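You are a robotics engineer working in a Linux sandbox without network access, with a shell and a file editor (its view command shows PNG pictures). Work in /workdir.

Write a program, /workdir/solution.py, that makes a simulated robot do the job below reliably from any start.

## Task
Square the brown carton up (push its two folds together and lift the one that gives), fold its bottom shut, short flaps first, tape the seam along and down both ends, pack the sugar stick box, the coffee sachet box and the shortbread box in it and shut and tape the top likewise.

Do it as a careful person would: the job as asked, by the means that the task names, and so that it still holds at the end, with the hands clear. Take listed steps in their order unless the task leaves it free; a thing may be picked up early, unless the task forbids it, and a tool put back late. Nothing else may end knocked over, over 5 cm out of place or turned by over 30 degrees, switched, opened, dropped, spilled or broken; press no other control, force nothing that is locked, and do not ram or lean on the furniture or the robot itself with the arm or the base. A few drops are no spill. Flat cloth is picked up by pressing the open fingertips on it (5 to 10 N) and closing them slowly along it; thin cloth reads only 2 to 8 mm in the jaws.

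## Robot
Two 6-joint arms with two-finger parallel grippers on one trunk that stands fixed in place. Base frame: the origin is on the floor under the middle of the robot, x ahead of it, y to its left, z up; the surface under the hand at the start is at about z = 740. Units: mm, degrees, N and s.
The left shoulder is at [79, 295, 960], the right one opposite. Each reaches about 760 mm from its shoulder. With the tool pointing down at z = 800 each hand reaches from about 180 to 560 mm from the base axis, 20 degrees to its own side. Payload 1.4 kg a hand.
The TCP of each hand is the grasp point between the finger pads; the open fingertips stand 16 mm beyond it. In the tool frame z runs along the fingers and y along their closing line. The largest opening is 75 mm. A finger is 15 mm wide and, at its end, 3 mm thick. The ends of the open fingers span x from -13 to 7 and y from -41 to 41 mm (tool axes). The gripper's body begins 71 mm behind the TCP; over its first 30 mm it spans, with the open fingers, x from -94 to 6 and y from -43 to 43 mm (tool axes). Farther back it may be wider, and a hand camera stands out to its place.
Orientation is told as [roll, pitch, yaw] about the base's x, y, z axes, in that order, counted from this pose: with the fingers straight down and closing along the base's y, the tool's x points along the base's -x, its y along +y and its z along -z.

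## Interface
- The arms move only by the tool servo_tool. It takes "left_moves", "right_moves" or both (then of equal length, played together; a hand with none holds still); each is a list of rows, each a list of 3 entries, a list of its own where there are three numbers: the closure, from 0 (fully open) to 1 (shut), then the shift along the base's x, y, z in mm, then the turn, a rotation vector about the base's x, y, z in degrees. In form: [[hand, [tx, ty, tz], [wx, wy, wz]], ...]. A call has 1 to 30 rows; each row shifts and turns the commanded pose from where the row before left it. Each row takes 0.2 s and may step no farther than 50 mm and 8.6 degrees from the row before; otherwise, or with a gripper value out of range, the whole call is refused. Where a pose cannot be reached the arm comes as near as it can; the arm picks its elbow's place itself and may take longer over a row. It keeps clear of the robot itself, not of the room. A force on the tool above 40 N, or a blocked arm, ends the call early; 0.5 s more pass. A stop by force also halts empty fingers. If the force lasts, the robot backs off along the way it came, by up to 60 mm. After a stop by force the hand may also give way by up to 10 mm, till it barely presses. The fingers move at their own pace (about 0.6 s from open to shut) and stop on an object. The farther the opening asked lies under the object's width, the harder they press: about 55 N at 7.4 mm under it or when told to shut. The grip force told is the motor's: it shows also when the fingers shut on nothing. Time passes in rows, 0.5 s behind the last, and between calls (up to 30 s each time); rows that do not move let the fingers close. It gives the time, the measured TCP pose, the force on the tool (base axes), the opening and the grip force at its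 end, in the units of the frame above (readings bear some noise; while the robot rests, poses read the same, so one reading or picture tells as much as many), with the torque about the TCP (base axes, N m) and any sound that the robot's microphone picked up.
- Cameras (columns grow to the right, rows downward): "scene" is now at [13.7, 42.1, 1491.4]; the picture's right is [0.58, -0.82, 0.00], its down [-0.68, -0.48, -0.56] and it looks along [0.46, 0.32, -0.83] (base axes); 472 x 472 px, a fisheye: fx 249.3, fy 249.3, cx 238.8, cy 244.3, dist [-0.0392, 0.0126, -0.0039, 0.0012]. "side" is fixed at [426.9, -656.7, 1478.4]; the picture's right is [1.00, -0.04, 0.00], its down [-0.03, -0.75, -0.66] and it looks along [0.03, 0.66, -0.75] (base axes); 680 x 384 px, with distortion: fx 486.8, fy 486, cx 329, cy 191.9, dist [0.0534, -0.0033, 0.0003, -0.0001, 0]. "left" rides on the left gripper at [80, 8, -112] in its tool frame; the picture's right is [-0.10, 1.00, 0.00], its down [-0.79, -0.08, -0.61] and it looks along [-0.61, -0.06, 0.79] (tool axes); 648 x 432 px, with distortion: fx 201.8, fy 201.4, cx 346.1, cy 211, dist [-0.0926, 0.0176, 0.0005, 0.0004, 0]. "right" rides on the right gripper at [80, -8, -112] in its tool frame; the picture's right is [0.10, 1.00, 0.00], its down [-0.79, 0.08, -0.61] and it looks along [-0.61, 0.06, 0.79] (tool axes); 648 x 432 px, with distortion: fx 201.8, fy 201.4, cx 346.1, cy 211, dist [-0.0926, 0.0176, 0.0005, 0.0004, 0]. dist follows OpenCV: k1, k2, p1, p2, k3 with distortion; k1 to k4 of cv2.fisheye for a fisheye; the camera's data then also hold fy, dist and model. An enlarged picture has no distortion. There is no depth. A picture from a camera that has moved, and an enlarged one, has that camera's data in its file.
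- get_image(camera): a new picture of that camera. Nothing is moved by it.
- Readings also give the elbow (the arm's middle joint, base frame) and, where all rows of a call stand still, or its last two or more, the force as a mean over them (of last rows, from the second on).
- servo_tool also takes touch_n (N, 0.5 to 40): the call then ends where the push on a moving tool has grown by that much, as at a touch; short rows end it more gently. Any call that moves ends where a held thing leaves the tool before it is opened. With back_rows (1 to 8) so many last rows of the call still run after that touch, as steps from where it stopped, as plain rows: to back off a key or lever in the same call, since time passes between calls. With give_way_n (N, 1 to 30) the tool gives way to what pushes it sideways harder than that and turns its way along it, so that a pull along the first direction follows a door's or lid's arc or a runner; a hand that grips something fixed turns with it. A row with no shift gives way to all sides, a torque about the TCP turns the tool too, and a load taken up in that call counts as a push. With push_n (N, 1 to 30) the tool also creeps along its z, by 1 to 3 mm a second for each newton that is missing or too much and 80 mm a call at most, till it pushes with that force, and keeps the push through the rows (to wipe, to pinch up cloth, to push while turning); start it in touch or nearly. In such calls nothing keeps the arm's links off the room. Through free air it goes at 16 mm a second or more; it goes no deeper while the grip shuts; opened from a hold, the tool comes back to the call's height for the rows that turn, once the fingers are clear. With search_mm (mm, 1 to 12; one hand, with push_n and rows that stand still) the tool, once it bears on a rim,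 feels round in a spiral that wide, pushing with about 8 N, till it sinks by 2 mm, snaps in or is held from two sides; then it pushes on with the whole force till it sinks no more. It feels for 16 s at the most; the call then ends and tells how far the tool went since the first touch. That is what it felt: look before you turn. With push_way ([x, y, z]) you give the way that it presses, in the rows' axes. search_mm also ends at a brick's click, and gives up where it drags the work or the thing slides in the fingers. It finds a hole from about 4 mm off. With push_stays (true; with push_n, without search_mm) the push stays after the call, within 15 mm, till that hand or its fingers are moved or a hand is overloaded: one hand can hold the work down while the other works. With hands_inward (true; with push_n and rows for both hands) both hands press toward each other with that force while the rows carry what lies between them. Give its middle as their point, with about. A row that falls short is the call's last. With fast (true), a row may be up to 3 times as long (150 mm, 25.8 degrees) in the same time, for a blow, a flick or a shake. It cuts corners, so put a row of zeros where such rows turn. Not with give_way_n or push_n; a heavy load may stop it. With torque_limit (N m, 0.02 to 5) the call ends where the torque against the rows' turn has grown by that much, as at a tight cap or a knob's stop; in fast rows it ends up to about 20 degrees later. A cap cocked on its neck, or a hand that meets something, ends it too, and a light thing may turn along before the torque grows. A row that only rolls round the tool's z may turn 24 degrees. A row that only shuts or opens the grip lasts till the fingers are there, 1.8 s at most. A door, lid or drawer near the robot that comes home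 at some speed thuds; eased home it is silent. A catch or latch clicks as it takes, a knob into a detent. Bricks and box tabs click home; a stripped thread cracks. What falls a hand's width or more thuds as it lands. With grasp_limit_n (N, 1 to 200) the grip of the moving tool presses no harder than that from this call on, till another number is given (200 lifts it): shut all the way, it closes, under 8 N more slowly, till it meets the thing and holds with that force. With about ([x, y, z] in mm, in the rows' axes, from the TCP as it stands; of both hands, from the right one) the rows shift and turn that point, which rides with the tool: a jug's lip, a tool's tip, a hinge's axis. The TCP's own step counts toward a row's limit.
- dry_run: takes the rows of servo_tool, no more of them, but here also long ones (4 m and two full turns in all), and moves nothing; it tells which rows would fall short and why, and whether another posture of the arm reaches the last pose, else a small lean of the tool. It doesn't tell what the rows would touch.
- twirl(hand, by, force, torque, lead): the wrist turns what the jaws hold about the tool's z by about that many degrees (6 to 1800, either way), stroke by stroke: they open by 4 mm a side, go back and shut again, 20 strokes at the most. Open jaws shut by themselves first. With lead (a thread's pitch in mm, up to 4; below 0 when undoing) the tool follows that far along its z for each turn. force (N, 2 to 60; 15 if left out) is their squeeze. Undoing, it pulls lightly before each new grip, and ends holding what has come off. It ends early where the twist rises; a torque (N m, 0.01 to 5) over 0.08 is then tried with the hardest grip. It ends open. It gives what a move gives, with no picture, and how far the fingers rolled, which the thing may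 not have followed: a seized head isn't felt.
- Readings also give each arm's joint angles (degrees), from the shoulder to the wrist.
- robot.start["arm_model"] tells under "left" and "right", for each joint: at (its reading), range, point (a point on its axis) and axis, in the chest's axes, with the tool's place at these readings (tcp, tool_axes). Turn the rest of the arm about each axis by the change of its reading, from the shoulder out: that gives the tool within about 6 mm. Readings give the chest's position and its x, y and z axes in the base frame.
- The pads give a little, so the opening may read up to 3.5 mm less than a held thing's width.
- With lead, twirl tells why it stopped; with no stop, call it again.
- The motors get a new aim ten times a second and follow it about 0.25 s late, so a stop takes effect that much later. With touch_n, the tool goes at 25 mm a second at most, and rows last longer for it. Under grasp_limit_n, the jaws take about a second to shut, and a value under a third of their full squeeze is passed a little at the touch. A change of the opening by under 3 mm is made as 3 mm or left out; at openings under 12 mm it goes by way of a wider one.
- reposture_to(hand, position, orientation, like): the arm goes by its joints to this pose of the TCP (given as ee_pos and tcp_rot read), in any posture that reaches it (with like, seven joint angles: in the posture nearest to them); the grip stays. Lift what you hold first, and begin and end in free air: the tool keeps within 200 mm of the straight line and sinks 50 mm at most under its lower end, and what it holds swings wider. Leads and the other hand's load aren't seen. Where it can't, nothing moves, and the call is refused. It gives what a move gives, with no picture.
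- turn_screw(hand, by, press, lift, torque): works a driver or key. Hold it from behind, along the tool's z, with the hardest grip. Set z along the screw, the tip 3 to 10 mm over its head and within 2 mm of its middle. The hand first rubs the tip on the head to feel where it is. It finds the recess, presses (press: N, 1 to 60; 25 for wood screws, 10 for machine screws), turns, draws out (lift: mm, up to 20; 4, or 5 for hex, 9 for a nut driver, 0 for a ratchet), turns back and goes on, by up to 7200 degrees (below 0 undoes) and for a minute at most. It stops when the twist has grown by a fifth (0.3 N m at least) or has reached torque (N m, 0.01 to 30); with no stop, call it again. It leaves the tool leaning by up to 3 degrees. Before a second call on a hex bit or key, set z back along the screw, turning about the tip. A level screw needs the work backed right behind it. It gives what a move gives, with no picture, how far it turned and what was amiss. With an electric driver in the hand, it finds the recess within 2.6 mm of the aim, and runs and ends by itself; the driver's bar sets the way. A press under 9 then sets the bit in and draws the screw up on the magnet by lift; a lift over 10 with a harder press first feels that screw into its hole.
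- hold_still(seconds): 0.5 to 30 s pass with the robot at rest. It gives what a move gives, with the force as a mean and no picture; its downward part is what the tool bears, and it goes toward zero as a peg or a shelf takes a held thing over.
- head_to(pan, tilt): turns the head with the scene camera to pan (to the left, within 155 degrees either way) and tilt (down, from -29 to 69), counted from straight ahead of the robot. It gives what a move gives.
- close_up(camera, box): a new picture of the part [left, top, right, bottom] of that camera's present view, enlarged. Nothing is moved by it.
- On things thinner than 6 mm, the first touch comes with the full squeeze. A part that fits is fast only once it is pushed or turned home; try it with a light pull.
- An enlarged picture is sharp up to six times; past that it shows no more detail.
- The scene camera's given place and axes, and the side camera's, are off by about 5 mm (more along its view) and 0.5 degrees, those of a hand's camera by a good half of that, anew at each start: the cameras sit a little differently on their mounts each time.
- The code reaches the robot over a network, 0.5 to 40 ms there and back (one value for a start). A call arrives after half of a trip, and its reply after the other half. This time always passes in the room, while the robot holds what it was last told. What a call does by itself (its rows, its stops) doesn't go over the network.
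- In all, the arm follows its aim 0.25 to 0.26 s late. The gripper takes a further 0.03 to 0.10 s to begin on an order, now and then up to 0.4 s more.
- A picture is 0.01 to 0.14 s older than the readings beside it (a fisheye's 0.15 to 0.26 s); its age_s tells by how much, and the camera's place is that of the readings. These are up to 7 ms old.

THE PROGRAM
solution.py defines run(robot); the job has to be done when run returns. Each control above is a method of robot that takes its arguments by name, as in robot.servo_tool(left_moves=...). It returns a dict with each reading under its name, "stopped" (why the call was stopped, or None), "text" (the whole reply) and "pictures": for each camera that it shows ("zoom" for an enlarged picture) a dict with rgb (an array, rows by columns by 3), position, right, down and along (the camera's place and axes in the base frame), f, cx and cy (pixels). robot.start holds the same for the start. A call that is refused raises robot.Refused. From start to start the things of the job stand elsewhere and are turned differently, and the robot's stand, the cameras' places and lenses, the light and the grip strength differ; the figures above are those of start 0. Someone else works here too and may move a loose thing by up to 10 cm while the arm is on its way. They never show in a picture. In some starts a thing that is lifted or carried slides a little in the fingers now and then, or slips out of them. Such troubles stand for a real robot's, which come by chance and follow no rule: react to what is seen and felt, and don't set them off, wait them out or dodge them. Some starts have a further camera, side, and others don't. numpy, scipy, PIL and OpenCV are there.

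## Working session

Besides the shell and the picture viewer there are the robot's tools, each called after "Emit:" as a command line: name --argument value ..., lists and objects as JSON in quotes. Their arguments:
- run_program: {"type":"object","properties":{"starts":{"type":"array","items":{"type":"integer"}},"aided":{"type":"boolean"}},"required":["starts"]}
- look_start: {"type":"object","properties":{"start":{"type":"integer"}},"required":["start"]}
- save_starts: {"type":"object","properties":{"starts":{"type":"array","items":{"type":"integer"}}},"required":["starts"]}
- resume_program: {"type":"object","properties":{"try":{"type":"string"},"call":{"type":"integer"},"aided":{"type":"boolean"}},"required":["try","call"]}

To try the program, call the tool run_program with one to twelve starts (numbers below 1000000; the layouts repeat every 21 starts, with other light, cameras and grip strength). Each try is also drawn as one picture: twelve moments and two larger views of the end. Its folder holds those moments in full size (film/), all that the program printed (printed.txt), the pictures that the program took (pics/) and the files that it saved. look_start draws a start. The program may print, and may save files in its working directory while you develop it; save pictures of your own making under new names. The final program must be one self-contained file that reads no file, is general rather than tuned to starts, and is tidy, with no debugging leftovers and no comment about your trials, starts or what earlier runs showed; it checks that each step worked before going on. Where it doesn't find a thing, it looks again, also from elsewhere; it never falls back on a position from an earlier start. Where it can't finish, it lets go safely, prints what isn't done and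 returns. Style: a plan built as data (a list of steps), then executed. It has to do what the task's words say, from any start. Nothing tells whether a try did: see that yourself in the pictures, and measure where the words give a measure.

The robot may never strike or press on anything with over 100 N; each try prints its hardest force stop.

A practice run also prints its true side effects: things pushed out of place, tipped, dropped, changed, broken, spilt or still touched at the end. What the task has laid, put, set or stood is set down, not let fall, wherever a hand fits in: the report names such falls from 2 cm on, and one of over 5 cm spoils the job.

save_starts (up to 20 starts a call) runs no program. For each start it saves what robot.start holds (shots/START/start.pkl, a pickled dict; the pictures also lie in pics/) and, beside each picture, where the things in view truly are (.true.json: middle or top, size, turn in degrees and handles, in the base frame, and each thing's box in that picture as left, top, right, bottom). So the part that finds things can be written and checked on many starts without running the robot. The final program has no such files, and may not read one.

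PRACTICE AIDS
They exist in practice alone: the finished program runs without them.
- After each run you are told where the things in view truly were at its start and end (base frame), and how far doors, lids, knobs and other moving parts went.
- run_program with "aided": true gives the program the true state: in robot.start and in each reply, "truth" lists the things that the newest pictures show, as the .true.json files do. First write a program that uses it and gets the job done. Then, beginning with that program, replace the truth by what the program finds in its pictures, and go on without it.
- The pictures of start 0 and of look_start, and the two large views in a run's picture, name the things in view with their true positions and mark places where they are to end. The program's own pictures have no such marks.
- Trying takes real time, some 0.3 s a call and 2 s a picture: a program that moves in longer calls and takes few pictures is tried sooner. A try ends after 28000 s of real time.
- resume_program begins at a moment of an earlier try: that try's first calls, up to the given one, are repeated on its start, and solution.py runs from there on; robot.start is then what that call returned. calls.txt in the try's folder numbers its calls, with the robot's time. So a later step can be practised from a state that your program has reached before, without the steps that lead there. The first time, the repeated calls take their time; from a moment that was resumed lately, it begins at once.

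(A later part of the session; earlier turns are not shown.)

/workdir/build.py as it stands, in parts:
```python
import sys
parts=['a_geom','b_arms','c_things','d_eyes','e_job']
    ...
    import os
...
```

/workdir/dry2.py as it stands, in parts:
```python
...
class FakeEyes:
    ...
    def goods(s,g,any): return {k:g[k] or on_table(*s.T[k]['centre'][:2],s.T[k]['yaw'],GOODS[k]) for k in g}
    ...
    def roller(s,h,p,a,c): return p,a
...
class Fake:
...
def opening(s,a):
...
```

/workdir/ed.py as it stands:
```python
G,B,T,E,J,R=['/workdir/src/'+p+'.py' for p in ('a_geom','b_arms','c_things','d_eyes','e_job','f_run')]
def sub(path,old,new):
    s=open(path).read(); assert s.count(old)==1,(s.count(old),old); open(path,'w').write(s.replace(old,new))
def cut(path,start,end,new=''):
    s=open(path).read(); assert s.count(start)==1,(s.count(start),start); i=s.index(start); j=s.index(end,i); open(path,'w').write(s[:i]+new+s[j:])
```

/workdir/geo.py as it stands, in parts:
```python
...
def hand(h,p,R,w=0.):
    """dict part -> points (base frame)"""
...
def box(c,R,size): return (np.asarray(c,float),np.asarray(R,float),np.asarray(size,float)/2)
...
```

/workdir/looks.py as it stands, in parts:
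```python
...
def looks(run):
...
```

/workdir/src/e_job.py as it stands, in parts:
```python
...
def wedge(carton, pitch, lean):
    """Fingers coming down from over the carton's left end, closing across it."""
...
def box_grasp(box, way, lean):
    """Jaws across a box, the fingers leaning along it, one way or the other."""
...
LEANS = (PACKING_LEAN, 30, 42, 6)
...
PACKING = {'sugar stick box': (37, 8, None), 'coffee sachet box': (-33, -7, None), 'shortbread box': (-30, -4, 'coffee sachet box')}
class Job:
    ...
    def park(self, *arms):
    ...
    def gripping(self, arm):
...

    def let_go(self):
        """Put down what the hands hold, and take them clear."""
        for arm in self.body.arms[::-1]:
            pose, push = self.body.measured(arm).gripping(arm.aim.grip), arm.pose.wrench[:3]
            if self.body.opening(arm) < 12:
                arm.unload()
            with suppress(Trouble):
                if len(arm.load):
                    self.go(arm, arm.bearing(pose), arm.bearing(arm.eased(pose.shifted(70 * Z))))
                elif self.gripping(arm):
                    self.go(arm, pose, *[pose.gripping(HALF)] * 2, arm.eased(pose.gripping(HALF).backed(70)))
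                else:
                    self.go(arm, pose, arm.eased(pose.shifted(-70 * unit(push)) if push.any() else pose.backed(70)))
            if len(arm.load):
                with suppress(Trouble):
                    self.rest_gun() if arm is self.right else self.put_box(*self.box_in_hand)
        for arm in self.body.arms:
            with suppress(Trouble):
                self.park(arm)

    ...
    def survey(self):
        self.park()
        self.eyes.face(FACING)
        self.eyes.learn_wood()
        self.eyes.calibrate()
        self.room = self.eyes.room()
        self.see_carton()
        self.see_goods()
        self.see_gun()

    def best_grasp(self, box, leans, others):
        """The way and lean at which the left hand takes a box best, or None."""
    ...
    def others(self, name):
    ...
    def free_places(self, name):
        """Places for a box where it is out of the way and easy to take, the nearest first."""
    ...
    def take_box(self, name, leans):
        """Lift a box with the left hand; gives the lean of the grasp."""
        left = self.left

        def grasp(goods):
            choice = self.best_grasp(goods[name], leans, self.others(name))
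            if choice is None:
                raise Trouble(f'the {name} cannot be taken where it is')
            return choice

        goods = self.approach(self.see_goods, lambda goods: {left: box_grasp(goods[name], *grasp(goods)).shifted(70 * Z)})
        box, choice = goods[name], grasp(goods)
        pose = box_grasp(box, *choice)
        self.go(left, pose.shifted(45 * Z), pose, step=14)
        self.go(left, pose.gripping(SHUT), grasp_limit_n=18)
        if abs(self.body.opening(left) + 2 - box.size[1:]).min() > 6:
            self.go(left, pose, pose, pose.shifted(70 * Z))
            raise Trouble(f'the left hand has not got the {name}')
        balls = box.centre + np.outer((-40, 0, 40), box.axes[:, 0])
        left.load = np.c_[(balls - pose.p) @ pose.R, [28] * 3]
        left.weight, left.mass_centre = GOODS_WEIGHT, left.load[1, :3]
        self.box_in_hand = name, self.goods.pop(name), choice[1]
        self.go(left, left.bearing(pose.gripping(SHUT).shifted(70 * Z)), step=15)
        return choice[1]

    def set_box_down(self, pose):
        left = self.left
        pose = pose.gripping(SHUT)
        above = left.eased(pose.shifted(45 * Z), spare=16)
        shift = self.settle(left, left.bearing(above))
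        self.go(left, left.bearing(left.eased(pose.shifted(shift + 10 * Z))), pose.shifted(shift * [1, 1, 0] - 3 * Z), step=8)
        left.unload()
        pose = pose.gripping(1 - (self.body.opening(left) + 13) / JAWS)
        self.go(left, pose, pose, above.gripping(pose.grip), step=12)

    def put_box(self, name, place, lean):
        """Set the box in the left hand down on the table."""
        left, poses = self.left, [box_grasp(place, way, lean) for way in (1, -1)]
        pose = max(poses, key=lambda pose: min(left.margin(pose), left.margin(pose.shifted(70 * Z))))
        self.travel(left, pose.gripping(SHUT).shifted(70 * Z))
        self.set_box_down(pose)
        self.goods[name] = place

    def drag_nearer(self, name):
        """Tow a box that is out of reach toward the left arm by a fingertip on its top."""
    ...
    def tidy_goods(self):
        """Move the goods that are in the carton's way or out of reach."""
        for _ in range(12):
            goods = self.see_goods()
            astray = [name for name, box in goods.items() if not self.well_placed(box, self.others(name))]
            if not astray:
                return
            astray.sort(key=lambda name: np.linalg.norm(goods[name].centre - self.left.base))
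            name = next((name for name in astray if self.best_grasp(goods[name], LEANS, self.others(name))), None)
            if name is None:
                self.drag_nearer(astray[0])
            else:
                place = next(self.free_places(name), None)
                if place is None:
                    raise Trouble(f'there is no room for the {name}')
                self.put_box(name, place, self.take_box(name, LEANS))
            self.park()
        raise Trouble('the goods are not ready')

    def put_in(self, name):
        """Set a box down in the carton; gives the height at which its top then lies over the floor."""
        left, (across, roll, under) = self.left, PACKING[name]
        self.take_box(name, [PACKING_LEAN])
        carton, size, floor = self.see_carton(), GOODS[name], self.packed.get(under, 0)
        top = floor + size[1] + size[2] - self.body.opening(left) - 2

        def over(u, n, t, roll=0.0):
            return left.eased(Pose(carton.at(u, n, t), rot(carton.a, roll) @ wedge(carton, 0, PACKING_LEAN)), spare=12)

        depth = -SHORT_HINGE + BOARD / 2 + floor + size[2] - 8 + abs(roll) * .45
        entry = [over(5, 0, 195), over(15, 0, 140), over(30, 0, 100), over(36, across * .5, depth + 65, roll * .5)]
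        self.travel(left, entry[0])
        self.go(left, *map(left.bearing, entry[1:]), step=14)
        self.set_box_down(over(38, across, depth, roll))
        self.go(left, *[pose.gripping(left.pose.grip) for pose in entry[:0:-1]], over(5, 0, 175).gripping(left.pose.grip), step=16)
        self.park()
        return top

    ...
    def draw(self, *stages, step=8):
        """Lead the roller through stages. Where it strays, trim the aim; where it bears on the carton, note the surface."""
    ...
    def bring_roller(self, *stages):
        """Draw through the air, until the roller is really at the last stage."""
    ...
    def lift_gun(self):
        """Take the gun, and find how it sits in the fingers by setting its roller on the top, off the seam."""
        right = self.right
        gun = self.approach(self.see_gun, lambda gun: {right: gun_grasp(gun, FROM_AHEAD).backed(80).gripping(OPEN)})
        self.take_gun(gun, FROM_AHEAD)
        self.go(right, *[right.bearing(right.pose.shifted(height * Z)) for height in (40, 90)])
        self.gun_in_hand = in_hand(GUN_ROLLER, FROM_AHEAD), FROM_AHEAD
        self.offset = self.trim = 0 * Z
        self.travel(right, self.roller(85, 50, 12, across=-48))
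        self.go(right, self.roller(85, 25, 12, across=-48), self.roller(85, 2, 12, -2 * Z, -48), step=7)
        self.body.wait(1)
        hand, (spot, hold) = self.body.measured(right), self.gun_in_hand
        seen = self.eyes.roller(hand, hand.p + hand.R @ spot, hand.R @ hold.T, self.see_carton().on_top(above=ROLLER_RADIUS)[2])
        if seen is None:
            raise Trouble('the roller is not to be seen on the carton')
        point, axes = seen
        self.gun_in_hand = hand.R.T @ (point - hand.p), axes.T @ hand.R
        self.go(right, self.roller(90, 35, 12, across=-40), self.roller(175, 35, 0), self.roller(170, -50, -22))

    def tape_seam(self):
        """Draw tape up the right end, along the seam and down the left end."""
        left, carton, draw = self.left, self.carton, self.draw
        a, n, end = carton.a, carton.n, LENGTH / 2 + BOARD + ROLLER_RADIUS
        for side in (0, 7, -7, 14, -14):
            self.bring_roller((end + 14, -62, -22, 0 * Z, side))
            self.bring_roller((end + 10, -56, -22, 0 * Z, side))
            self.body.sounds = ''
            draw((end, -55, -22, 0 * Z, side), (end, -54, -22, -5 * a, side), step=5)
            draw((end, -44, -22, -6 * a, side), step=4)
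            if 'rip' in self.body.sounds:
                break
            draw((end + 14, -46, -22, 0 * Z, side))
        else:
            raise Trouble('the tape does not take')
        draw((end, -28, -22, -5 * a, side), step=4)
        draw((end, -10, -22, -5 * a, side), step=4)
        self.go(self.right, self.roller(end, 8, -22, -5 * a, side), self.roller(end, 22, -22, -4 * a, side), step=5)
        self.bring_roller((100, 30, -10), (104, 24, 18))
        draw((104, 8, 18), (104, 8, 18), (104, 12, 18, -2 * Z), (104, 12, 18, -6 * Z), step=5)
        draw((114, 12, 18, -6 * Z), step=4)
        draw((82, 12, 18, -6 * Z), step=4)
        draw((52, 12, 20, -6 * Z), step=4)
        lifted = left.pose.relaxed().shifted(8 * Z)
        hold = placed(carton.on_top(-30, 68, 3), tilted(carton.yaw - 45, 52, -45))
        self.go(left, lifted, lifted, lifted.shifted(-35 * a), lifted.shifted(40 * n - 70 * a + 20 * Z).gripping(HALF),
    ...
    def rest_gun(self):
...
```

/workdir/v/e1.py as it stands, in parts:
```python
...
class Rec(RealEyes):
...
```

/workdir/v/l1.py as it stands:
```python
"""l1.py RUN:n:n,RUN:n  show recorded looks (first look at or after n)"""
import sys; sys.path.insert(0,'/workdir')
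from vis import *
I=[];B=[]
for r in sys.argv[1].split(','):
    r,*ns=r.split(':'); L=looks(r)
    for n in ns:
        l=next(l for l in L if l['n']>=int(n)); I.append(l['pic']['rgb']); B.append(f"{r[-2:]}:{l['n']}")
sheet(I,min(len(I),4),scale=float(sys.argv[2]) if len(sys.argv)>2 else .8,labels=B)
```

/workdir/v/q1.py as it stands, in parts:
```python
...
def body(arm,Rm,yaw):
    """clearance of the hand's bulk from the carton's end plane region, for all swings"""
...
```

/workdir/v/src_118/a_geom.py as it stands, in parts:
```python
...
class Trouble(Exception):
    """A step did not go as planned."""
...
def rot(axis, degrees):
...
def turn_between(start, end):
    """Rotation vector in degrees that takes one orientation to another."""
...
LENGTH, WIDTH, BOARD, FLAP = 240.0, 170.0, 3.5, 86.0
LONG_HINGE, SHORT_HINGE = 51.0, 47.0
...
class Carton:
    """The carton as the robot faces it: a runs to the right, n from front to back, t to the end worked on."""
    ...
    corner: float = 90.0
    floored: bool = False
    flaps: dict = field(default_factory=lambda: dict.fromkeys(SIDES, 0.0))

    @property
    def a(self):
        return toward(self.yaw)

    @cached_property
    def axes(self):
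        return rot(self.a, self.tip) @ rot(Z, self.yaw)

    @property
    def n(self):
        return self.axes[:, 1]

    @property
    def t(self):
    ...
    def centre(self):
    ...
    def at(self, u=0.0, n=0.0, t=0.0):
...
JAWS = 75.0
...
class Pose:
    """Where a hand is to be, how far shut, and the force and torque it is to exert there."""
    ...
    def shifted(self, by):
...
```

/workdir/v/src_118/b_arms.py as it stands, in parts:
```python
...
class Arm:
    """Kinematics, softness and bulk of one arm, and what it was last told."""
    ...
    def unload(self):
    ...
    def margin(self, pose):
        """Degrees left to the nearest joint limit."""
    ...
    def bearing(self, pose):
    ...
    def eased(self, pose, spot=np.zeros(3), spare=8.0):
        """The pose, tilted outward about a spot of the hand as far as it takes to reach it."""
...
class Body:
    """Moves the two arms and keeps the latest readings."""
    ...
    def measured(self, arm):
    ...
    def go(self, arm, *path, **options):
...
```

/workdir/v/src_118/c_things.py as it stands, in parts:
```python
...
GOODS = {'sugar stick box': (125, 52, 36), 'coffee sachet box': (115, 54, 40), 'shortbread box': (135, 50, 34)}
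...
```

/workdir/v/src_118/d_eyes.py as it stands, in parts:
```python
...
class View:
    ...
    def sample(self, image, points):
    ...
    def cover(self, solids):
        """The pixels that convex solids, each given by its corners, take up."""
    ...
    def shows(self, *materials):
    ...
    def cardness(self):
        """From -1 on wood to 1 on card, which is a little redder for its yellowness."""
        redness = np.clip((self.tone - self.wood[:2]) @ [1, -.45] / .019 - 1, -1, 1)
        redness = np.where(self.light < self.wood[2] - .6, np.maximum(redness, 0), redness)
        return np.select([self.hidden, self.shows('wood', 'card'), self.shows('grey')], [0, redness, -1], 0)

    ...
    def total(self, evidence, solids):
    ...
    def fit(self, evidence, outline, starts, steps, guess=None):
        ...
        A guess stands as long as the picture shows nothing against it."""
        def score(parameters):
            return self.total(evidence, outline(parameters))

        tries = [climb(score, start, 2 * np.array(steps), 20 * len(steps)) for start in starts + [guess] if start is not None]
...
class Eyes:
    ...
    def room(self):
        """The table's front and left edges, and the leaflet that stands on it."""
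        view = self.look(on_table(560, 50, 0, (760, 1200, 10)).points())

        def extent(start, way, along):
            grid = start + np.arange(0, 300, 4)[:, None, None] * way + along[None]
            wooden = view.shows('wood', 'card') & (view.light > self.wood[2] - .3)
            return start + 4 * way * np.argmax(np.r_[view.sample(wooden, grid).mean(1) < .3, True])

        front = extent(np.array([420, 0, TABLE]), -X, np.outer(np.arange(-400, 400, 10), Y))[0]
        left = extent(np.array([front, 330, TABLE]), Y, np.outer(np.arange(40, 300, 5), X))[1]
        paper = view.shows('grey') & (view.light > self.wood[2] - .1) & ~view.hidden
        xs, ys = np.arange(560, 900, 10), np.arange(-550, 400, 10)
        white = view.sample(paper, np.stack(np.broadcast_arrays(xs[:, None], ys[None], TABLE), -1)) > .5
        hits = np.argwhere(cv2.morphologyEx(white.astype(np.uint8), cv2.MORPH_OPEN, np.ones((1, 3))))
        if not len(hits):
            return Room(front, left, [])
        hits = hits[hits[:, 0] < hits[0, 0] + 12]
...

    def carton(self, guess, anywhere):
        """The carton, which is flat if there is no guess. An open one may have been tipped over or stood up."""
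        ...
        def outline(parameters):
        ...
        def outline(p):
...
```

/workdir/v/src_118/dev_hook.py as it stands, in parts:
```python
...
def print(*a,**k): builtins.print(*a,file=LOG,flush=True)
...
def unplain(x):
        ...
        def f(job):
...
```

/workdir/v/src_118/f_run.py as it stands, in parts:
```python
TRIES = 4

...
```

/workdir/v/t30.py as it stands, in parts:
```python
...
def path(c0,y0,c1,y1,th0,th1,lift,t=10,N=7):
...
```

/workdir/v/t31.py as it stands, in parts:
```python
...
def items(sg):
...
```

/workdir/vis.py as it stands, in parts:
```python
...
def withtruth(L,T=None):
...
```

View /workdir/v/a.png

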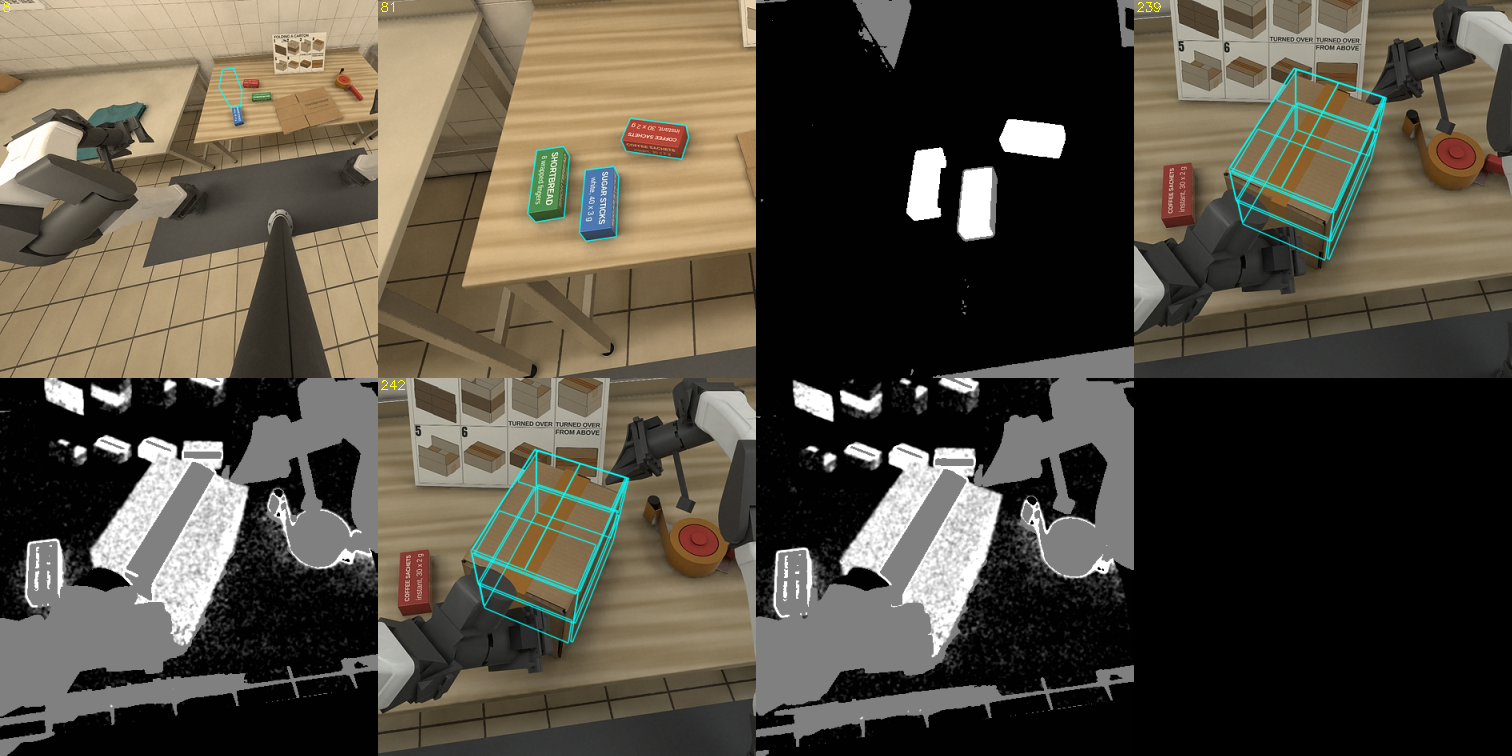

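```bash
cd /workdir; sed -n 12,48p runs/119_start9/track.txt | awk -F'|' '{print $1"|"$3"|"$4}' | sed 's/red\[[^ ]* //;s/cof.*|/|/' | cut -c1-190; python3 v/l1.py 119_start9:27:30:35:42
```

```text
12 close look<look<goods | sug[351,130,758]121 | l[261,519,980]75 r[260,-520,980]75
13 close look<look<goods | sug[351,130,758]121 | l[261,519,980]75 r[260,-520,980]75
14 servo travel<travel<approach | sug[351,130,758]121 | l[349,138,840]75 r[260,-520,980]75
15 close look<look<goods | sug[351,130,758]121 | l[349,138,840]75 r[260,-520,980]75
16 servo take_box<tidy_goods | sug[360,33,758]120 | l[351,138,769]75 r[260,-520,980]75
17 servo take_box<tidy_goods | sug[360,33,758]120 | l[349,138,768]0 r[260,-520,980]75
18 servo take_box<tidy_goods | sug[360,33,758]120 | l[348,138,835]74 r[260,-520,980]75
19 get_i post_mortem | sug[360,33,758]120 | l[348,138,835]74 r[260,-520,980]75
20 close post_mortem | sug[360,33,758]120 | l[348,138,835]74 r[260,-520,980]75
21 get_i post_mortem | sug[360,33,758]120 | l[348,138,835]74 r[260,-520,980]75
22 close post_mortem | sug[360,33,758]120 | l[348,138,835]74 r[260,-520,980]75
23 servo let_go | sug[360,33,758]120 | l[348,138,835]74 r[234,-509,1042]75
24 servo let_go | sug[360,33,758]120 | l[334,161,896]74 r[234,-509,1042]75
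25 servo travel<travel<park | sug[360,33,758]120 | l[262,518,976]74 r[234,-509,1042]75
26 servo travel<travel<park | sug[360,33,758]120 | l[262,518,976]74 r[261,-518,983]75
27 close look<look<goods | sug[360,33,758]120 | l[262,518,976]74 r[261,-518,983]75
28 close look<look<goods | sug[360,33,758]120 | l[262,518,976]74 r[261,-518,983]75
29 servo travel<travel<approach | sug[360,33,758]120 | l[358,41,838]74 r[261,-518,983]75
30 close look<look<goods | sug[360,33,758]120 | l[358,41,838]74 r[261,-518,983]75
31 servo take_box<tidy_goods | sug[360,33,758]120 | l[361,40,795]74 r[261,-518,983]75
32 servo take_box<tidy_goods | sug[382,29,758]120 | l[366,24,795]0 r[261,-518,982]75
33 servo take_box<tidy_goods | sug[364,25,758]121 | l[360,43,834]75 r[261,-518,982]75
34 get_i post_mortem | sug[364,25,758]121 | l[360,43,834]75 r[261,-518,982]75
35 close post_mortem | sug[364,25,758]121 | l[360,43,834]75 r[261,-518,982]75
36 get_i post_mortem | sug[364,25,758]121 | l[360,43,834]75 r[261,-518,982]75
37 close post_mortem | sug[364,25,758]121 | l[360,43,834]75 r[261,-518,982]75
38 servo let_go | sug[364,25,758]121 | l[360,43,834]75 r[234,-506,1043]75
39 servo let_go | sug[364,25,758]121 | l[345,67,894]75 r[234,-506,1043]75
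40 servo travel<travel<park | sug[364,25,758]121 | l[262,522,979]75 r[234,-506,1043]75
41 servo travel<travel<park | sug[364,25,758]121 | l[262,522,979]75 r[261,-519,983]75
42 close look<look<goods | sug[364,25,758]121 | l[262,522,979]75 r[261,-519,983]75
43 close look<look<goods | sug[364,25,758]121 | l[262,522,979]75 r[261,-519,983]75
44 servo travel<travel<approach | sug[364,25,758]121 | l[360,32,839]75 r[261,-519,983]75
45 close look<look<goods | sug[364,25,758]121 | l[360,32,839]75 r[261,-519,983]75
46 servo take_box<tidy_goods | sug[364,25,758]121 | l[362,31,771]75 r[261,-519,983]75
47 servo take_box<tidy_goods | sug[372,28,758]118 | l[362,31,769]52 r[261,-519,983]75
48 servo take_box<tidy_goods | sug[371,29,823]118 | l[362,33,836]52 r[261,-519,983]75
```

View /workdir/v/a.png

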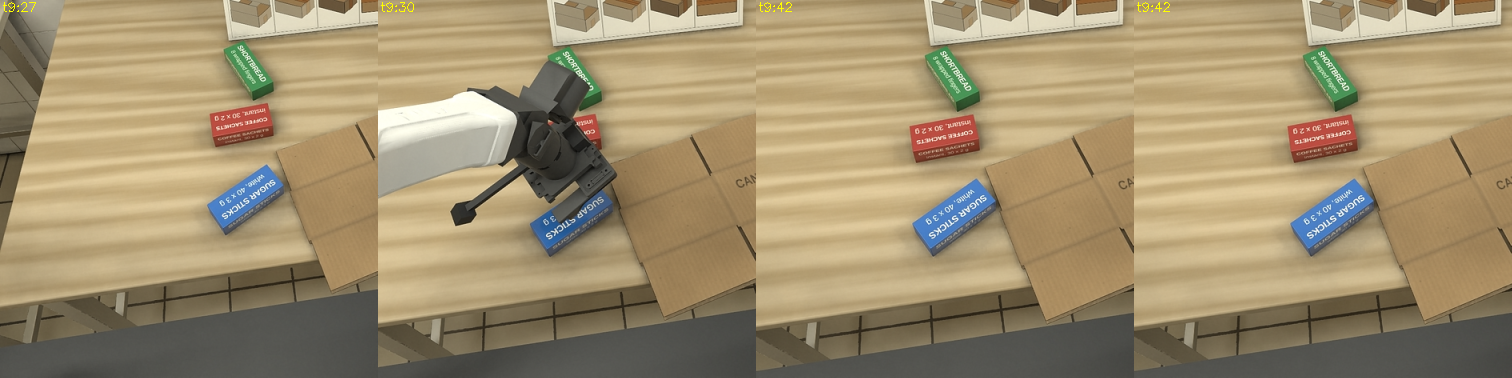

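```bash
cd /workdir; cat > v/ed2.py <<'EOF'
import sys; sys.path.insert(0,'/workdir')
from ed import *
# leaflet
sub(E,"""    @cached_property
    def hidden(self):""","""    def paper(self):
        \"\"\"The pixels that show white paper and the drawings on it.\"\"\"
        white = self.shows('grey') & (self.light > self.wood[2] - .1) & ~self.hidden
        return cv2.morphologyEx(np.uint8(white), cv2.MORPH_CLOSE, np.ones((int(self.focal / 14) | 1,) * 2)) > 0

    @cached_property
    def hidden(self):""")
sub(E,"""np.select([self.hidden, self.shows('wood', 'card'), self.shows('grey')], [0, redness, -1], 0)""",
"""np.select([self.hidden, self.shows('grey') | self.paper(), self.shows('wood', 'card')], [0, -1, redness], 0)""")
sub(E,"""        paper = view.shows('grey') & (view.light > self.wood[2] - .1) & ~view.hidden
""","")
sub(E,"view.sample(paper, ","view.sample(view.paper(), ")
sub(E,"cv2.MORPH_OPEN, np.ones((1, 3))))","cv2.MORPH_OPEN, np.ones((1, 25))))")
EOF
python3 v/ed2.py; python3 v/e1.py 119_start5:8,119_start7:239:242,119_start9:8 ev; cat vis.py | head -40
```

```text
== 119_start5
8 room 340.0 450.0 [(array([ 930., -295., 845.]), array([150., 430., 210.]))] 0.1s
== 119_start7
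239 carton (444,-88) yaw -33 l86 r86 f90 b90 true (444,-87) yaw -34 l91 r90 f90 b90 0.4s
242 carton (436,-85) yaw -33 l86 r86 f90 b90 true (444,-87) yaw -34 l91 r90 f90 b90 0.4s
== 119_start9
8 room 240.0 450.0 [(array([ 840., -175., 845.]), array([150., 470., 210.]))] 0.1s
import sys; sys.path.insert(0,'/workdir')
from dry2 import *
from looks import *
import time
H=open('/workdir/src/dev_hook.py').read()
D=types.SimpleNamespace(T={})
exec(H[H.index('def true_carton'):H.index('def record')]+H[H.index('def unplain'):H.index('#EYES')]+H[H.index('def true_gun'):H.index('def roller_str')])
def withtruth(L,T=None):
    D.T=dict(T or {})
    for l in L:
        D.T.update(l['truth']); l['g']=unplain(l['guess']); g=l['g'] if isinstance(l['g'],Carton) else None
        if g is None and l['kind']!='carton': g=next((unplain(k['guess']) for k in L if k['kind']=='carton' and k['n']>=l['n']-1 and k['guess']),None)
        l['c']=true_carton(g) if l['truth'] else None; l['T']=dict(D.T)
    return L
def woodof(l):
    v=View(l['pic'],np.zeros(6)); m=v.cover([on_table(550,100,0,(380,700,1)).points()])>0
    return np.r_[np.median(v.tone[m],0),np.median(v.light[m])]
def draw(im,v,solids,col=(0,255,255)):
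    im=np.ascontiguousarray(im.copy())
    for s in solids: cv2.polylines(im,[cv2.convexHull((v.pixels(s)*16).astype(np.int32))],True,col,1,cv2.LINE_AA,4)
    return im
GC=dict(zip(GOODS,('blue','red','green')))
def truecam(L):
    """camera mount that makes true things fit"""
    wood=woodof([l for l in L if l['kind']=='goods'][0]); terms=[]
    for l in L:
        if not l['truth']: continue
        v=View(l['pic'],np.zeros(6),wood)
        if l['kind']=='goods' and len(terms)<6:
            for k in GOODS:
                t=l['T'][k]; terms.append((l['pic'],(v.shows(GC[k])*2.-1)*~v.shows('grey'),[on_table(*t['centre'][:2],t['yaw'],GOODS[k]).points()]))
        if l['kind']=='carton' and l['reading']['left_ee_pos'][1]>480 and l['reading']['right_ee_pos'][1]<-480 and l['c']:
            terms.append((l['pic'],v.cardness(),[b.points() for b in l['c'].panels()]))
    vs=[View(p,np.zeros(6),wood) for p,_,_ in terms]; base=[(v.position,v.axes) for v in vs]
    def score(m):
        t=0
        for v,(p,A),(_,e,s) in zip(vs,base,terms): v.position=p+m[:3]; v.axes=turned(m[3:]/10)@A; t+=v.total(e,s)/np.sqrt(len(s))
        return t-(m**2).sum()*.5
    m=np.zeros(6)
    for k in range(3): m,_=climb(score,m,np.full(6,5.-k),400)
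```

View /workdir/v/a.png

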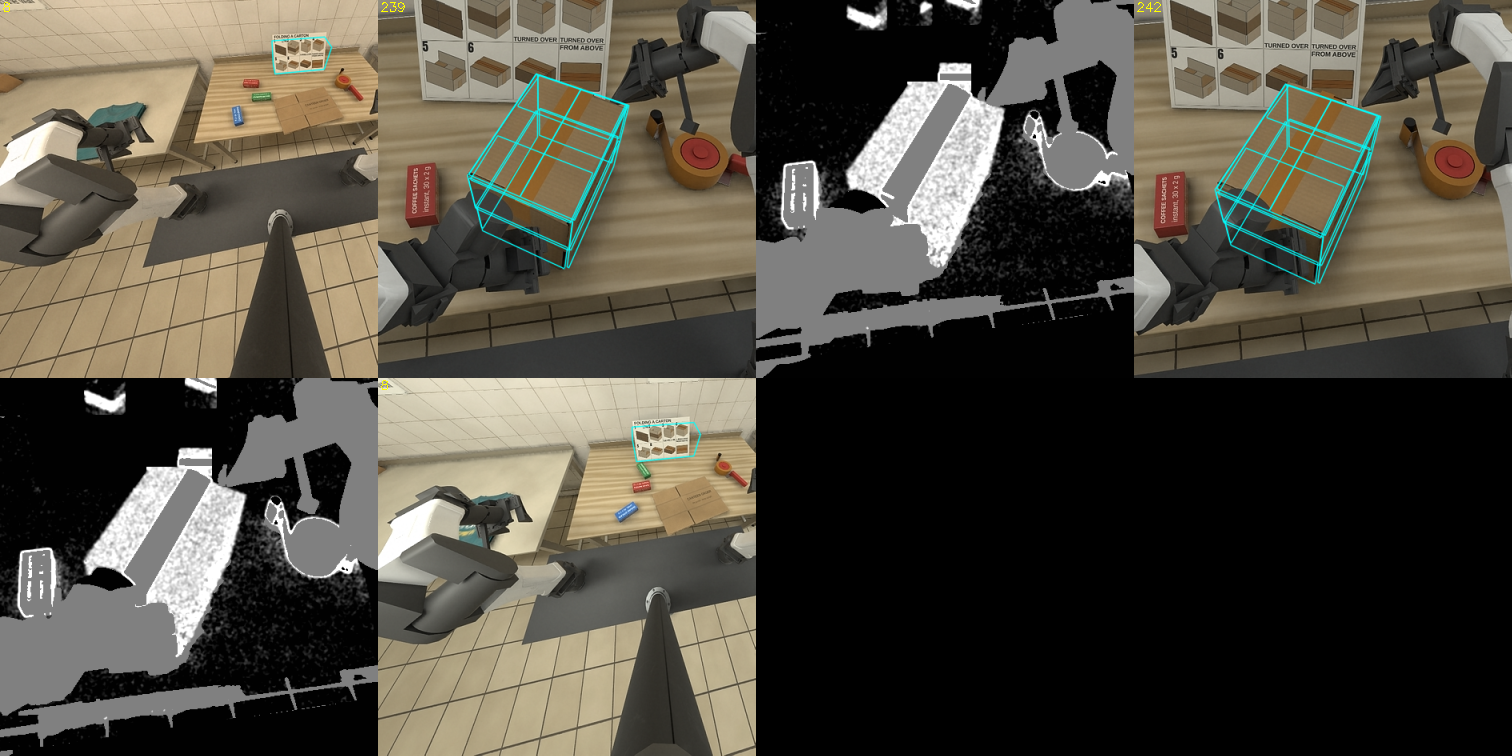

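```bash
cd /workdir; python3 - <<'EOF'
import sys; sys.path.insert(0,'/workdir')
from ed import *
sub(E,"""np.select([self.hidden, self.shows('grey') | self.paper(), self.shows('wood', 'card')], [0, -1, redness], 0)""",
"""np.select([self.hidden, self.shows('grey'), self.shows('wood', 'card') & ~self.paper()], [0, -1, redness], 0)""")
EOF
cat > v/e3.py <<'EOF'
"""error statistics of carton looks: e3.py RUN..."""
import sys; sys.path.insert(0,'/workdir'); sys.path.insert(0,'/workdir/v')
from e1 import *
import glob,os
for r in sorted(os.path.basename(d) for p in sys.argv[1:] for d in glob.glob(f'/workdir/runs/{p}*')):
    L=withtruth(looks(r)); b=Body(Fake()); e=Rec(b); e.views=[]; E=[]; O=[]; bad=[]
    for i,l in enumerate(L):
        if l['kind']=='room': e.queue=L[i:]; e.mount,e.wood=l['mount'],l['wood']; x=e.room(); print(r,x.front,x.left,[(f.centre[:2],f.size[1]) for f in x.fixtures])
        if l['kind']!='carton' or not l['c'] or 'back wall' not in l['truth'] or not l.get('result'): continue
        e.queue=L[i:]; e.mount,e.wood=l['mount'],l['wood']; c=e.carton(l['g'],l['anywhere']); t=l['c']; o=unplain(l['result'])
        if c is None: bad.append((l['n'],None)); continue
        E.append([np.hypot(c.x-t.x,c.y-t.y),abs(c.yaw-t.yaw)]); O.append([np.hypot(o.x-t.x,o.y-t.y),abs(o.yaw-t.yaw)])
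        if E[-1][0]>7 or E[-1][1]>3 or O[-1][0]>7: bad.append((l['n'],np.round(E[-1]).tolist(),np.round(O[-1]).tolist()))
    if E: print('   new',np.mean(E,0),np.max(E,0),'old',np.mean(O,0),np.max(O,0),bad)
EOF
python3 v/e3.py 119 116 2>&1 | cut -c1-260
```

```text
116_start4 244.0 450.0 [(array([ 850., -265.]), np.float64(430.0))]
   new [2.4 0.5] [12.1  1.1] old [2.4 0.5] [12.1  1.1] [(361, [12.0, 0.0], [12.0, 0.0]), (422, [11.0, 0.0], [11.0, 0.0])]
116_start5 340.0 450.0 [(array([ 930., -300.]), np.float64(440.0))]
   new [0.7 0.5] [0.7 0.5] old [0.7 0.5] [0.7 0.5] []
116_start6 240.0 606.0 [(array([830.,  25.]), np.float64(490.0))]
   new [2.8 0.6] [16.6  2.2] old [2.8 0.6] [16.6  2.2] [(55, [17.0, 0.0], [17.0, 0.0])]
116_start7 244.0 598.0 [(array([770., -55.]), np.float64(470.0))]
   new [1.8 0.7] [4.6 2.2] old [1.7 0.7] [4.5 2.2] []
116_start8 292.0 450.0 [(array([ 840., -295.]), np.float64(470.0))]
   new [2.4 0.7] [4.5 1.8] old [2.4 0.7] [4.5 1.8] []
116_start9 240.0 450.0 [(array([ 840., -160.]), np.float64(440.0))]
   new [2.5 0.7] [5.3 3.5] old [2.5 0.7] [5.3 3.5] [(273, [2.0, 4.0], [2.0, 3.0])]
119_start1 240.0 602.0 [(array([ 810., -115.]), np.float64(470.0))]
   new [3.4 0.7] [5.9 2.2] old [3.4 0.6] [5.9 2.1] []
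119_start3 288.0 606.0 [(array([ 870., -105.]), np.float64(470.0))]
   new [2.9 0.4] [5.4 1.3] old [2.8 0.4] [5.4 1.3] []
119_start5 340.0 450.0 [(array([ 930., -295.]), np.float64(430.0))]
   new [1.  0.7] [1.  0.7] old [1.  0.7] [1.  0.7] []
119_start7 244.0 598.0 [(array([770., -60.]), np.float64(480.0))]
   new [3.  0.7] [11.9  2. ] old [3.5 0.7] [28.4  2.5] [(239, [10.0, 1.0], [17.0, 2.0]), (242, [12.0, 1.0], [28.0, 3.0])]
119_start8 292.0 450.0 [(array([ 840., -290.]), np.float64(460.0))]
   new [4.  0.9] [9.8 5.8] old [4.  0.8] [9.8 5.7] [(274, [4.0, 6.0], [4.0, 6.0]), (303, [7.0, 1.0], [6.0, 1.0]), (314, [7.0, 1.0], [7.0, 1.0]), (316, [7.0, 1.0], [5.0, 1.0]), (335, [6.0, 1.0], [7.0, 0.0]), (361, [7.0, 1.0], [6.0, 0.0]), (431, [10.0, 1.0], [10
119_start9 240.0 450.0 [(array([ 840., -175.]), np.float64(470.0))]
   new [2.6 0.9] [8.1 4.8] old [2.6 0.9] [8.1 4.8] [(431, [8.0, 5.0], [8.0, 5.0]), (433, [1.0, 3.0], [1.0, 3.0])]
```

```bash
cd /workdir; python3 - <<'EOF'
import sys; sys.path.insert(0,'/workdir')
from ed import *
sub(E,"""        def score(parameters):
            return self.total(evidence, outline(parameters))
""","""        stake = 0 if guess is None else .006 * self.cover(outline(guess)).sum()

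        def score(parameters):
            stray = 0 if guess is None else min(np.linalg.norm(np.subtract(parameters, guess) / steps), 6)
            return self.total(evidence, outline(parameters)) - stake * stray
""")
EOF
python3 v/e3.py 119 116 2>&1 | grep new | cut -c1-260
```

```text
   new [2.6 0.5] [13.1  1.1] old [2.4 0.5] [12.1  1.1] [(361, [13.0, 0.0], [12.0, 0.0]), (422, [12.0, 1.0], [11.0, 0.0])]
   new [0.7 0.5] [0.7 0.5] old [0.7 0.5] [0.7 0.5] []
   new [2.7 0.6] [16.5  2. ] old [2.8 0.6] [16.6  2.2] [(55, [16.0, 0.0], [17.0, 0.0])]
   new [1.7 0.7] [3.2 2.1] old [1.7 0.7] [4.5 2.2] []
   new [2.8 0.7] [6.8 1.8] old [2.4 0.7] [4.5 1.8] []
   new [2.7 0.6] [4.8 3.2] old [2.5 0.7] [5.3 3.5] [(273, [1.0, 3.0], [2.0, 3.0])]
   new [3.4 0.6] [5.6 2. ] old [3.4 0.6] [5.9 2.1] []
   new [2.6 0.6] [4.4 1.1] old [2.8 0.4] [5.4 1.3] []
   new [1.  0.7] [1.  0.7] old [1.  0.7] [1.  0.7] []
   new [2.8 0.7] [16.9  2. ] old [3.5 0.7] [28.4  2.5] [(239, [2.0, 1.0], [17.0, 2.0]), (242, [17.0, 2.0], [28.0, 3.0])]
   new [4.2 0.9] [9.  5.7] old [4.  0.8] [9.8 5.7] [(102, [9.0, 1.0], [3.0, 1.0]), (274, [3.0, 6.0], [4.0, 6.0]), (314, [6.0, 1.0], [7.0, 1.0]), (316, [7.0, 1.0], [5.0, 1.0]), (335, [5.0, 1.0], [7.0, 0.0]), (431, [8.0, 0.0], [10.0, 1.0]), (456, [7.0, 1.0], [5.
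   new [2.8 0.9] [8.1 4.8] old [2.6 0.9] [8.1 4.8] [(431, [8.0, 5.0], [8.0, 5.0]), (433, [3.0, 4.0], [1.0, 3.0])]
```

```bash
cd /workdir; cat > v/ed3.py <<'EOF'
import sys; sys.path.insert(0,'/workdir')
from ed import *
# take_box: side search
sub(J,"""        pose = box_grasp(box, *choice)
        self.go(left, pose.shifted(45 * Z), pose, step=14)
""","""        for aside in (0, 10, -10):
            pose = box_grasp(box, *choice).shifted(aside * box.axes[:, 1])
            self.go(left, left.pose.shifted((pose.p - left.pose.p + 45 * Z) * Z), pose.shifted(45 * Z), pose, step=14)
            if self.body.measured(left).p[2] < pose.p[2] + 12:
                break
""")
sub(J,'''"""Lift a box with the left hand; gives the lean of the grasp."""''','''"""Lift a box with the left hand, aiming aside if a finger lands on it; gives the lean of the grasp."""''')
# set down against the wall
sub(J,"""    def set_box_down(self, pose):
        left = self.left
""","""    def set_box_down(self, pose, nudge=0 * Z):
        left = self.left
""")
sub(J,"""        self.go(left, left.bearing(left.eased(pose.shifted(shift + 10 * Z))), pose.shifted(shift * [1, 1, 0] - 3 * Z), step=8)
""","""        low = left.bearing(left.eased(pose.shifted(shift + 10 * Z)))
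        self.go(left, low, low.shifted(nudge), pose.shifted(shift * [1, 1, 0] + nudge - 3 * Z), step=8)
""")
sub(J,"self.set_box_down(over(38, across, depth, roll))","self.set_box_down(over(38, across, depth, roll), 14 * carton.a)")
sub(J,'''"""Set a box down in the carton; gives the height''','''"""Set a box down at the right end of the carton, clear of the left flap; gives the height''')
# let go: clear of the carton
sub(J,"""            if len(arm.load):
                with suppress(Trouble):
                    self.rest_gun()""","""                self.rise(arm)
            if len(arm.load):
                with suppress(Trouble):
                    self.rest_gun()""")
sub(J,"""    def let_go(self):""","""    def rise(self, arm):
        \"\"\"Lift a hand that is in or by the carton straight up over its flaps.\"\"\"
        if self.carton and np.linalg.norm((arm.pose.p - self.carton.centre)[:2]) < 170:
            self.go(arm, arm.eased(arm.pose.shifted(max(0, self.carton.centre[2] + 175 - arm.pose.p[2]) * Z)))

    def let_go(self):""")
# tape start
cut(J,"            self.bring_roller((end + 14, -62, -22, 0 * Z, side))","        self.go(self.right, self.roller(end, 8, -22","""            self.bring_roller((end + 14, -50, -22, 0 * Z, side))
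            self.bring_roller((end + 10, -45, -22, 0 * Z, side))
            self.body.sounds = ''
            draw((end, -44, -22, 0 * Z, side), (end, -43, -22, -5 * a, side), step=5)
            draw((end, -30, -22, -6 * a, side), step=4)
            if 'rip' in self.body.sounds:
                break
            draw((end + 14, -34, -22, 0 * Z, side))
        else:
            raise Trouble('the tape does not take')
        for height in (-56, -30, -10):
            draw((end, height, -22, -5.5 * a, side), step=4)
""")
sub(J,"""        point, axes = seen
""","""        point, axes = seen
        if np.linalg.norm(point - hand.p - hand.R @ spot) > 42:
            raise Trouble('the gun has slid in the fingers')
""")
# tidy
cut(J,"            name = next((name for name in astray if self.best_grasp","            self.park()\n        raise Trouble('the goods","""            handy = [name for name in astray if self.best_grasp(goods[name], LEANS, self.others(name))]
            name, place = next(((name, place) for name in handy for place in self.free_places(name)), (None, None))
            if name:
                self.put_box(name, place, self.take_box(name, LEANS))
            elif handy == astray:
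                raise Trouble(f'there is no room for the {astray[0]}')
            else:
                self.drag_nearer(next(name for name in astray if name not in handy))
""")
sub(R,"TRIES = 4","TRIES = 5")
EOF
python3 v/ed3.py; python3 dry2.py 99 4 | grep -v "t=\|square_up" | cut -c1-170 | tail -60; python3 build.py dev
```

```text
    carry sugar stick box [353.  84.] -> [395. 150.] 45
    carry shortbread box [474.  52.] -> [520. 100.] -45
    push_flap:1124<fold_left_flap:1543 gap(33, 'rail', 'wrist') 
    push_flap:1124<fold_left_flap:1543 gap(24, 'rail', 'wrist') 
    push_flap:1124<fold_left_flap:1543 gap(20, 'rail', 'wrist') 
    push_flap:1124<fold_left_flap:1543 gap(29, 'rail', 'wrist') 
   tips 1.9 2.8
    set_box_down:1238<put_in:1309 m(-8, 'left', 1, 'q2') 
4 pack the sugar stick box TROUBLE reach set_box_down:1238<put_in:1309 (-8, 'left', 1, 'q2')
```

```bash
cd /workdir; python3 - <<'EOF'
from dry2 import *
L=Arm('left')
for c in (Carton(440,-80,-42,floored=True),Carton(440,-64,-42,floored=True),Carton(425,-55,-42,floored=True),Carton(454,-90,-42,floored=True)):
  for name,(across,roll,under) in PACKING.items():
    size=GOODS[name]; floor=40 if under else 0
    depth = -SHORT_HINGE + BOARD / 2 + floor + size[2] - 8 + abs(roll) * .45
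    out=[]
    for u in (38,52):
        p=Pose(c.at(u,across,depth),rot(c.a,roll)@wedge(c,0,22)); e=L.eased(p,spare=12); out.append((round(L.margin(p)),round(np.linalg.norm(turn_between(p.R,e.R)))))
    print(c.x,c.y,name,out)
EOF
```

```text
440 -80 sugar stick box [(19, 0), (-7, 4)]
440 -80 coffee sachet box [(18, 0), (-8, 4)]
440 -80 shortbread box [(5, 2), (-13, 4)]
440 -64 sugar stick box [(30, 0), (15, 0)]
440 -64 coffee sachet box [(30, 0), (14, 0)]
440 -64 shortbread box [(24, 0), (-2, 2)]
425 -55 sugar stick box [(42, 0), (33, 0)]
425 -55 coffee sachet box [(42, 0), (32, 0)]
425 -55 shortbread box [(38, 0), (27, 0)]
454 -90 sugar stick box [(-10, 4), (-24, 8)]
454 -90 coffee sachet box [(-11, 4), (-25, 8)]
454 -90 shortbread box [(-16, 6), (-30, 8)]
```

```bash
cd /workdir; cat > v/ed4.py <<'EOF'
import sys; sys.path.insert(0,'/workdir')
from ed import *
cut(J,"        low = left.bearing(left.eased(pose.shifted(shift + 10 * Z)))","    def put_box(","""        self.go(left, *[left.bearing(left.eased(pose.shifted(shift + 10 * Z + way))) for way in (0, nudge)],
                left.eased(pose.shifted(shift * [1, 1, 0] + nudge - 3 * Z)), step=8)
        left.unload()
        pose = left.pose.gripping(1 - (self.body.opening(left) + 13) / JAWS)
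        self.go(left, pose, pose, pose, above.gripping(pose.grip), step=12)

""")
EOF
python3 v/ed4.py; python3 dry2.py 99 4 | grep -v "t=\|square_up" | cut -c1-170 | tail -60; python3 build.py dev
```

```text
    carry sugar stick box [353.  84.] -> [395. 150.] 45
    carry shortbread box [474.  52.] -> [520. 100.] -45
    push_flap:1124<fold_left_flap:1543 gap(33, 'rail', 'wrist') 
    push_flap:1124<fold_left_flap:1543 gap(24, 'rail', 'wrist') 
    push_flap:1124<fold_left_flap:1543 gap(20, 'rail', 'wrist') 
    push_flap:1124<fold_left_flap:1543 gap(29, 'rail', 'wrist') 
   tips 1.9 2.8
    push_flap:1124<fold_left_flap:1543 gap(30, 'rail', 'wrist') 
    push_flap:1124<fold_left_flap:1543 gap(19, 'rail', 'wrist') 
    push_flap:1124<fold_left_flap:1543 gap(18, 'rail', 'wrist') 
    push_flap:1124<fold_left_flap:1543 gap(26, 'rail', 'wrist') 
   tips 1.9 2.8
```

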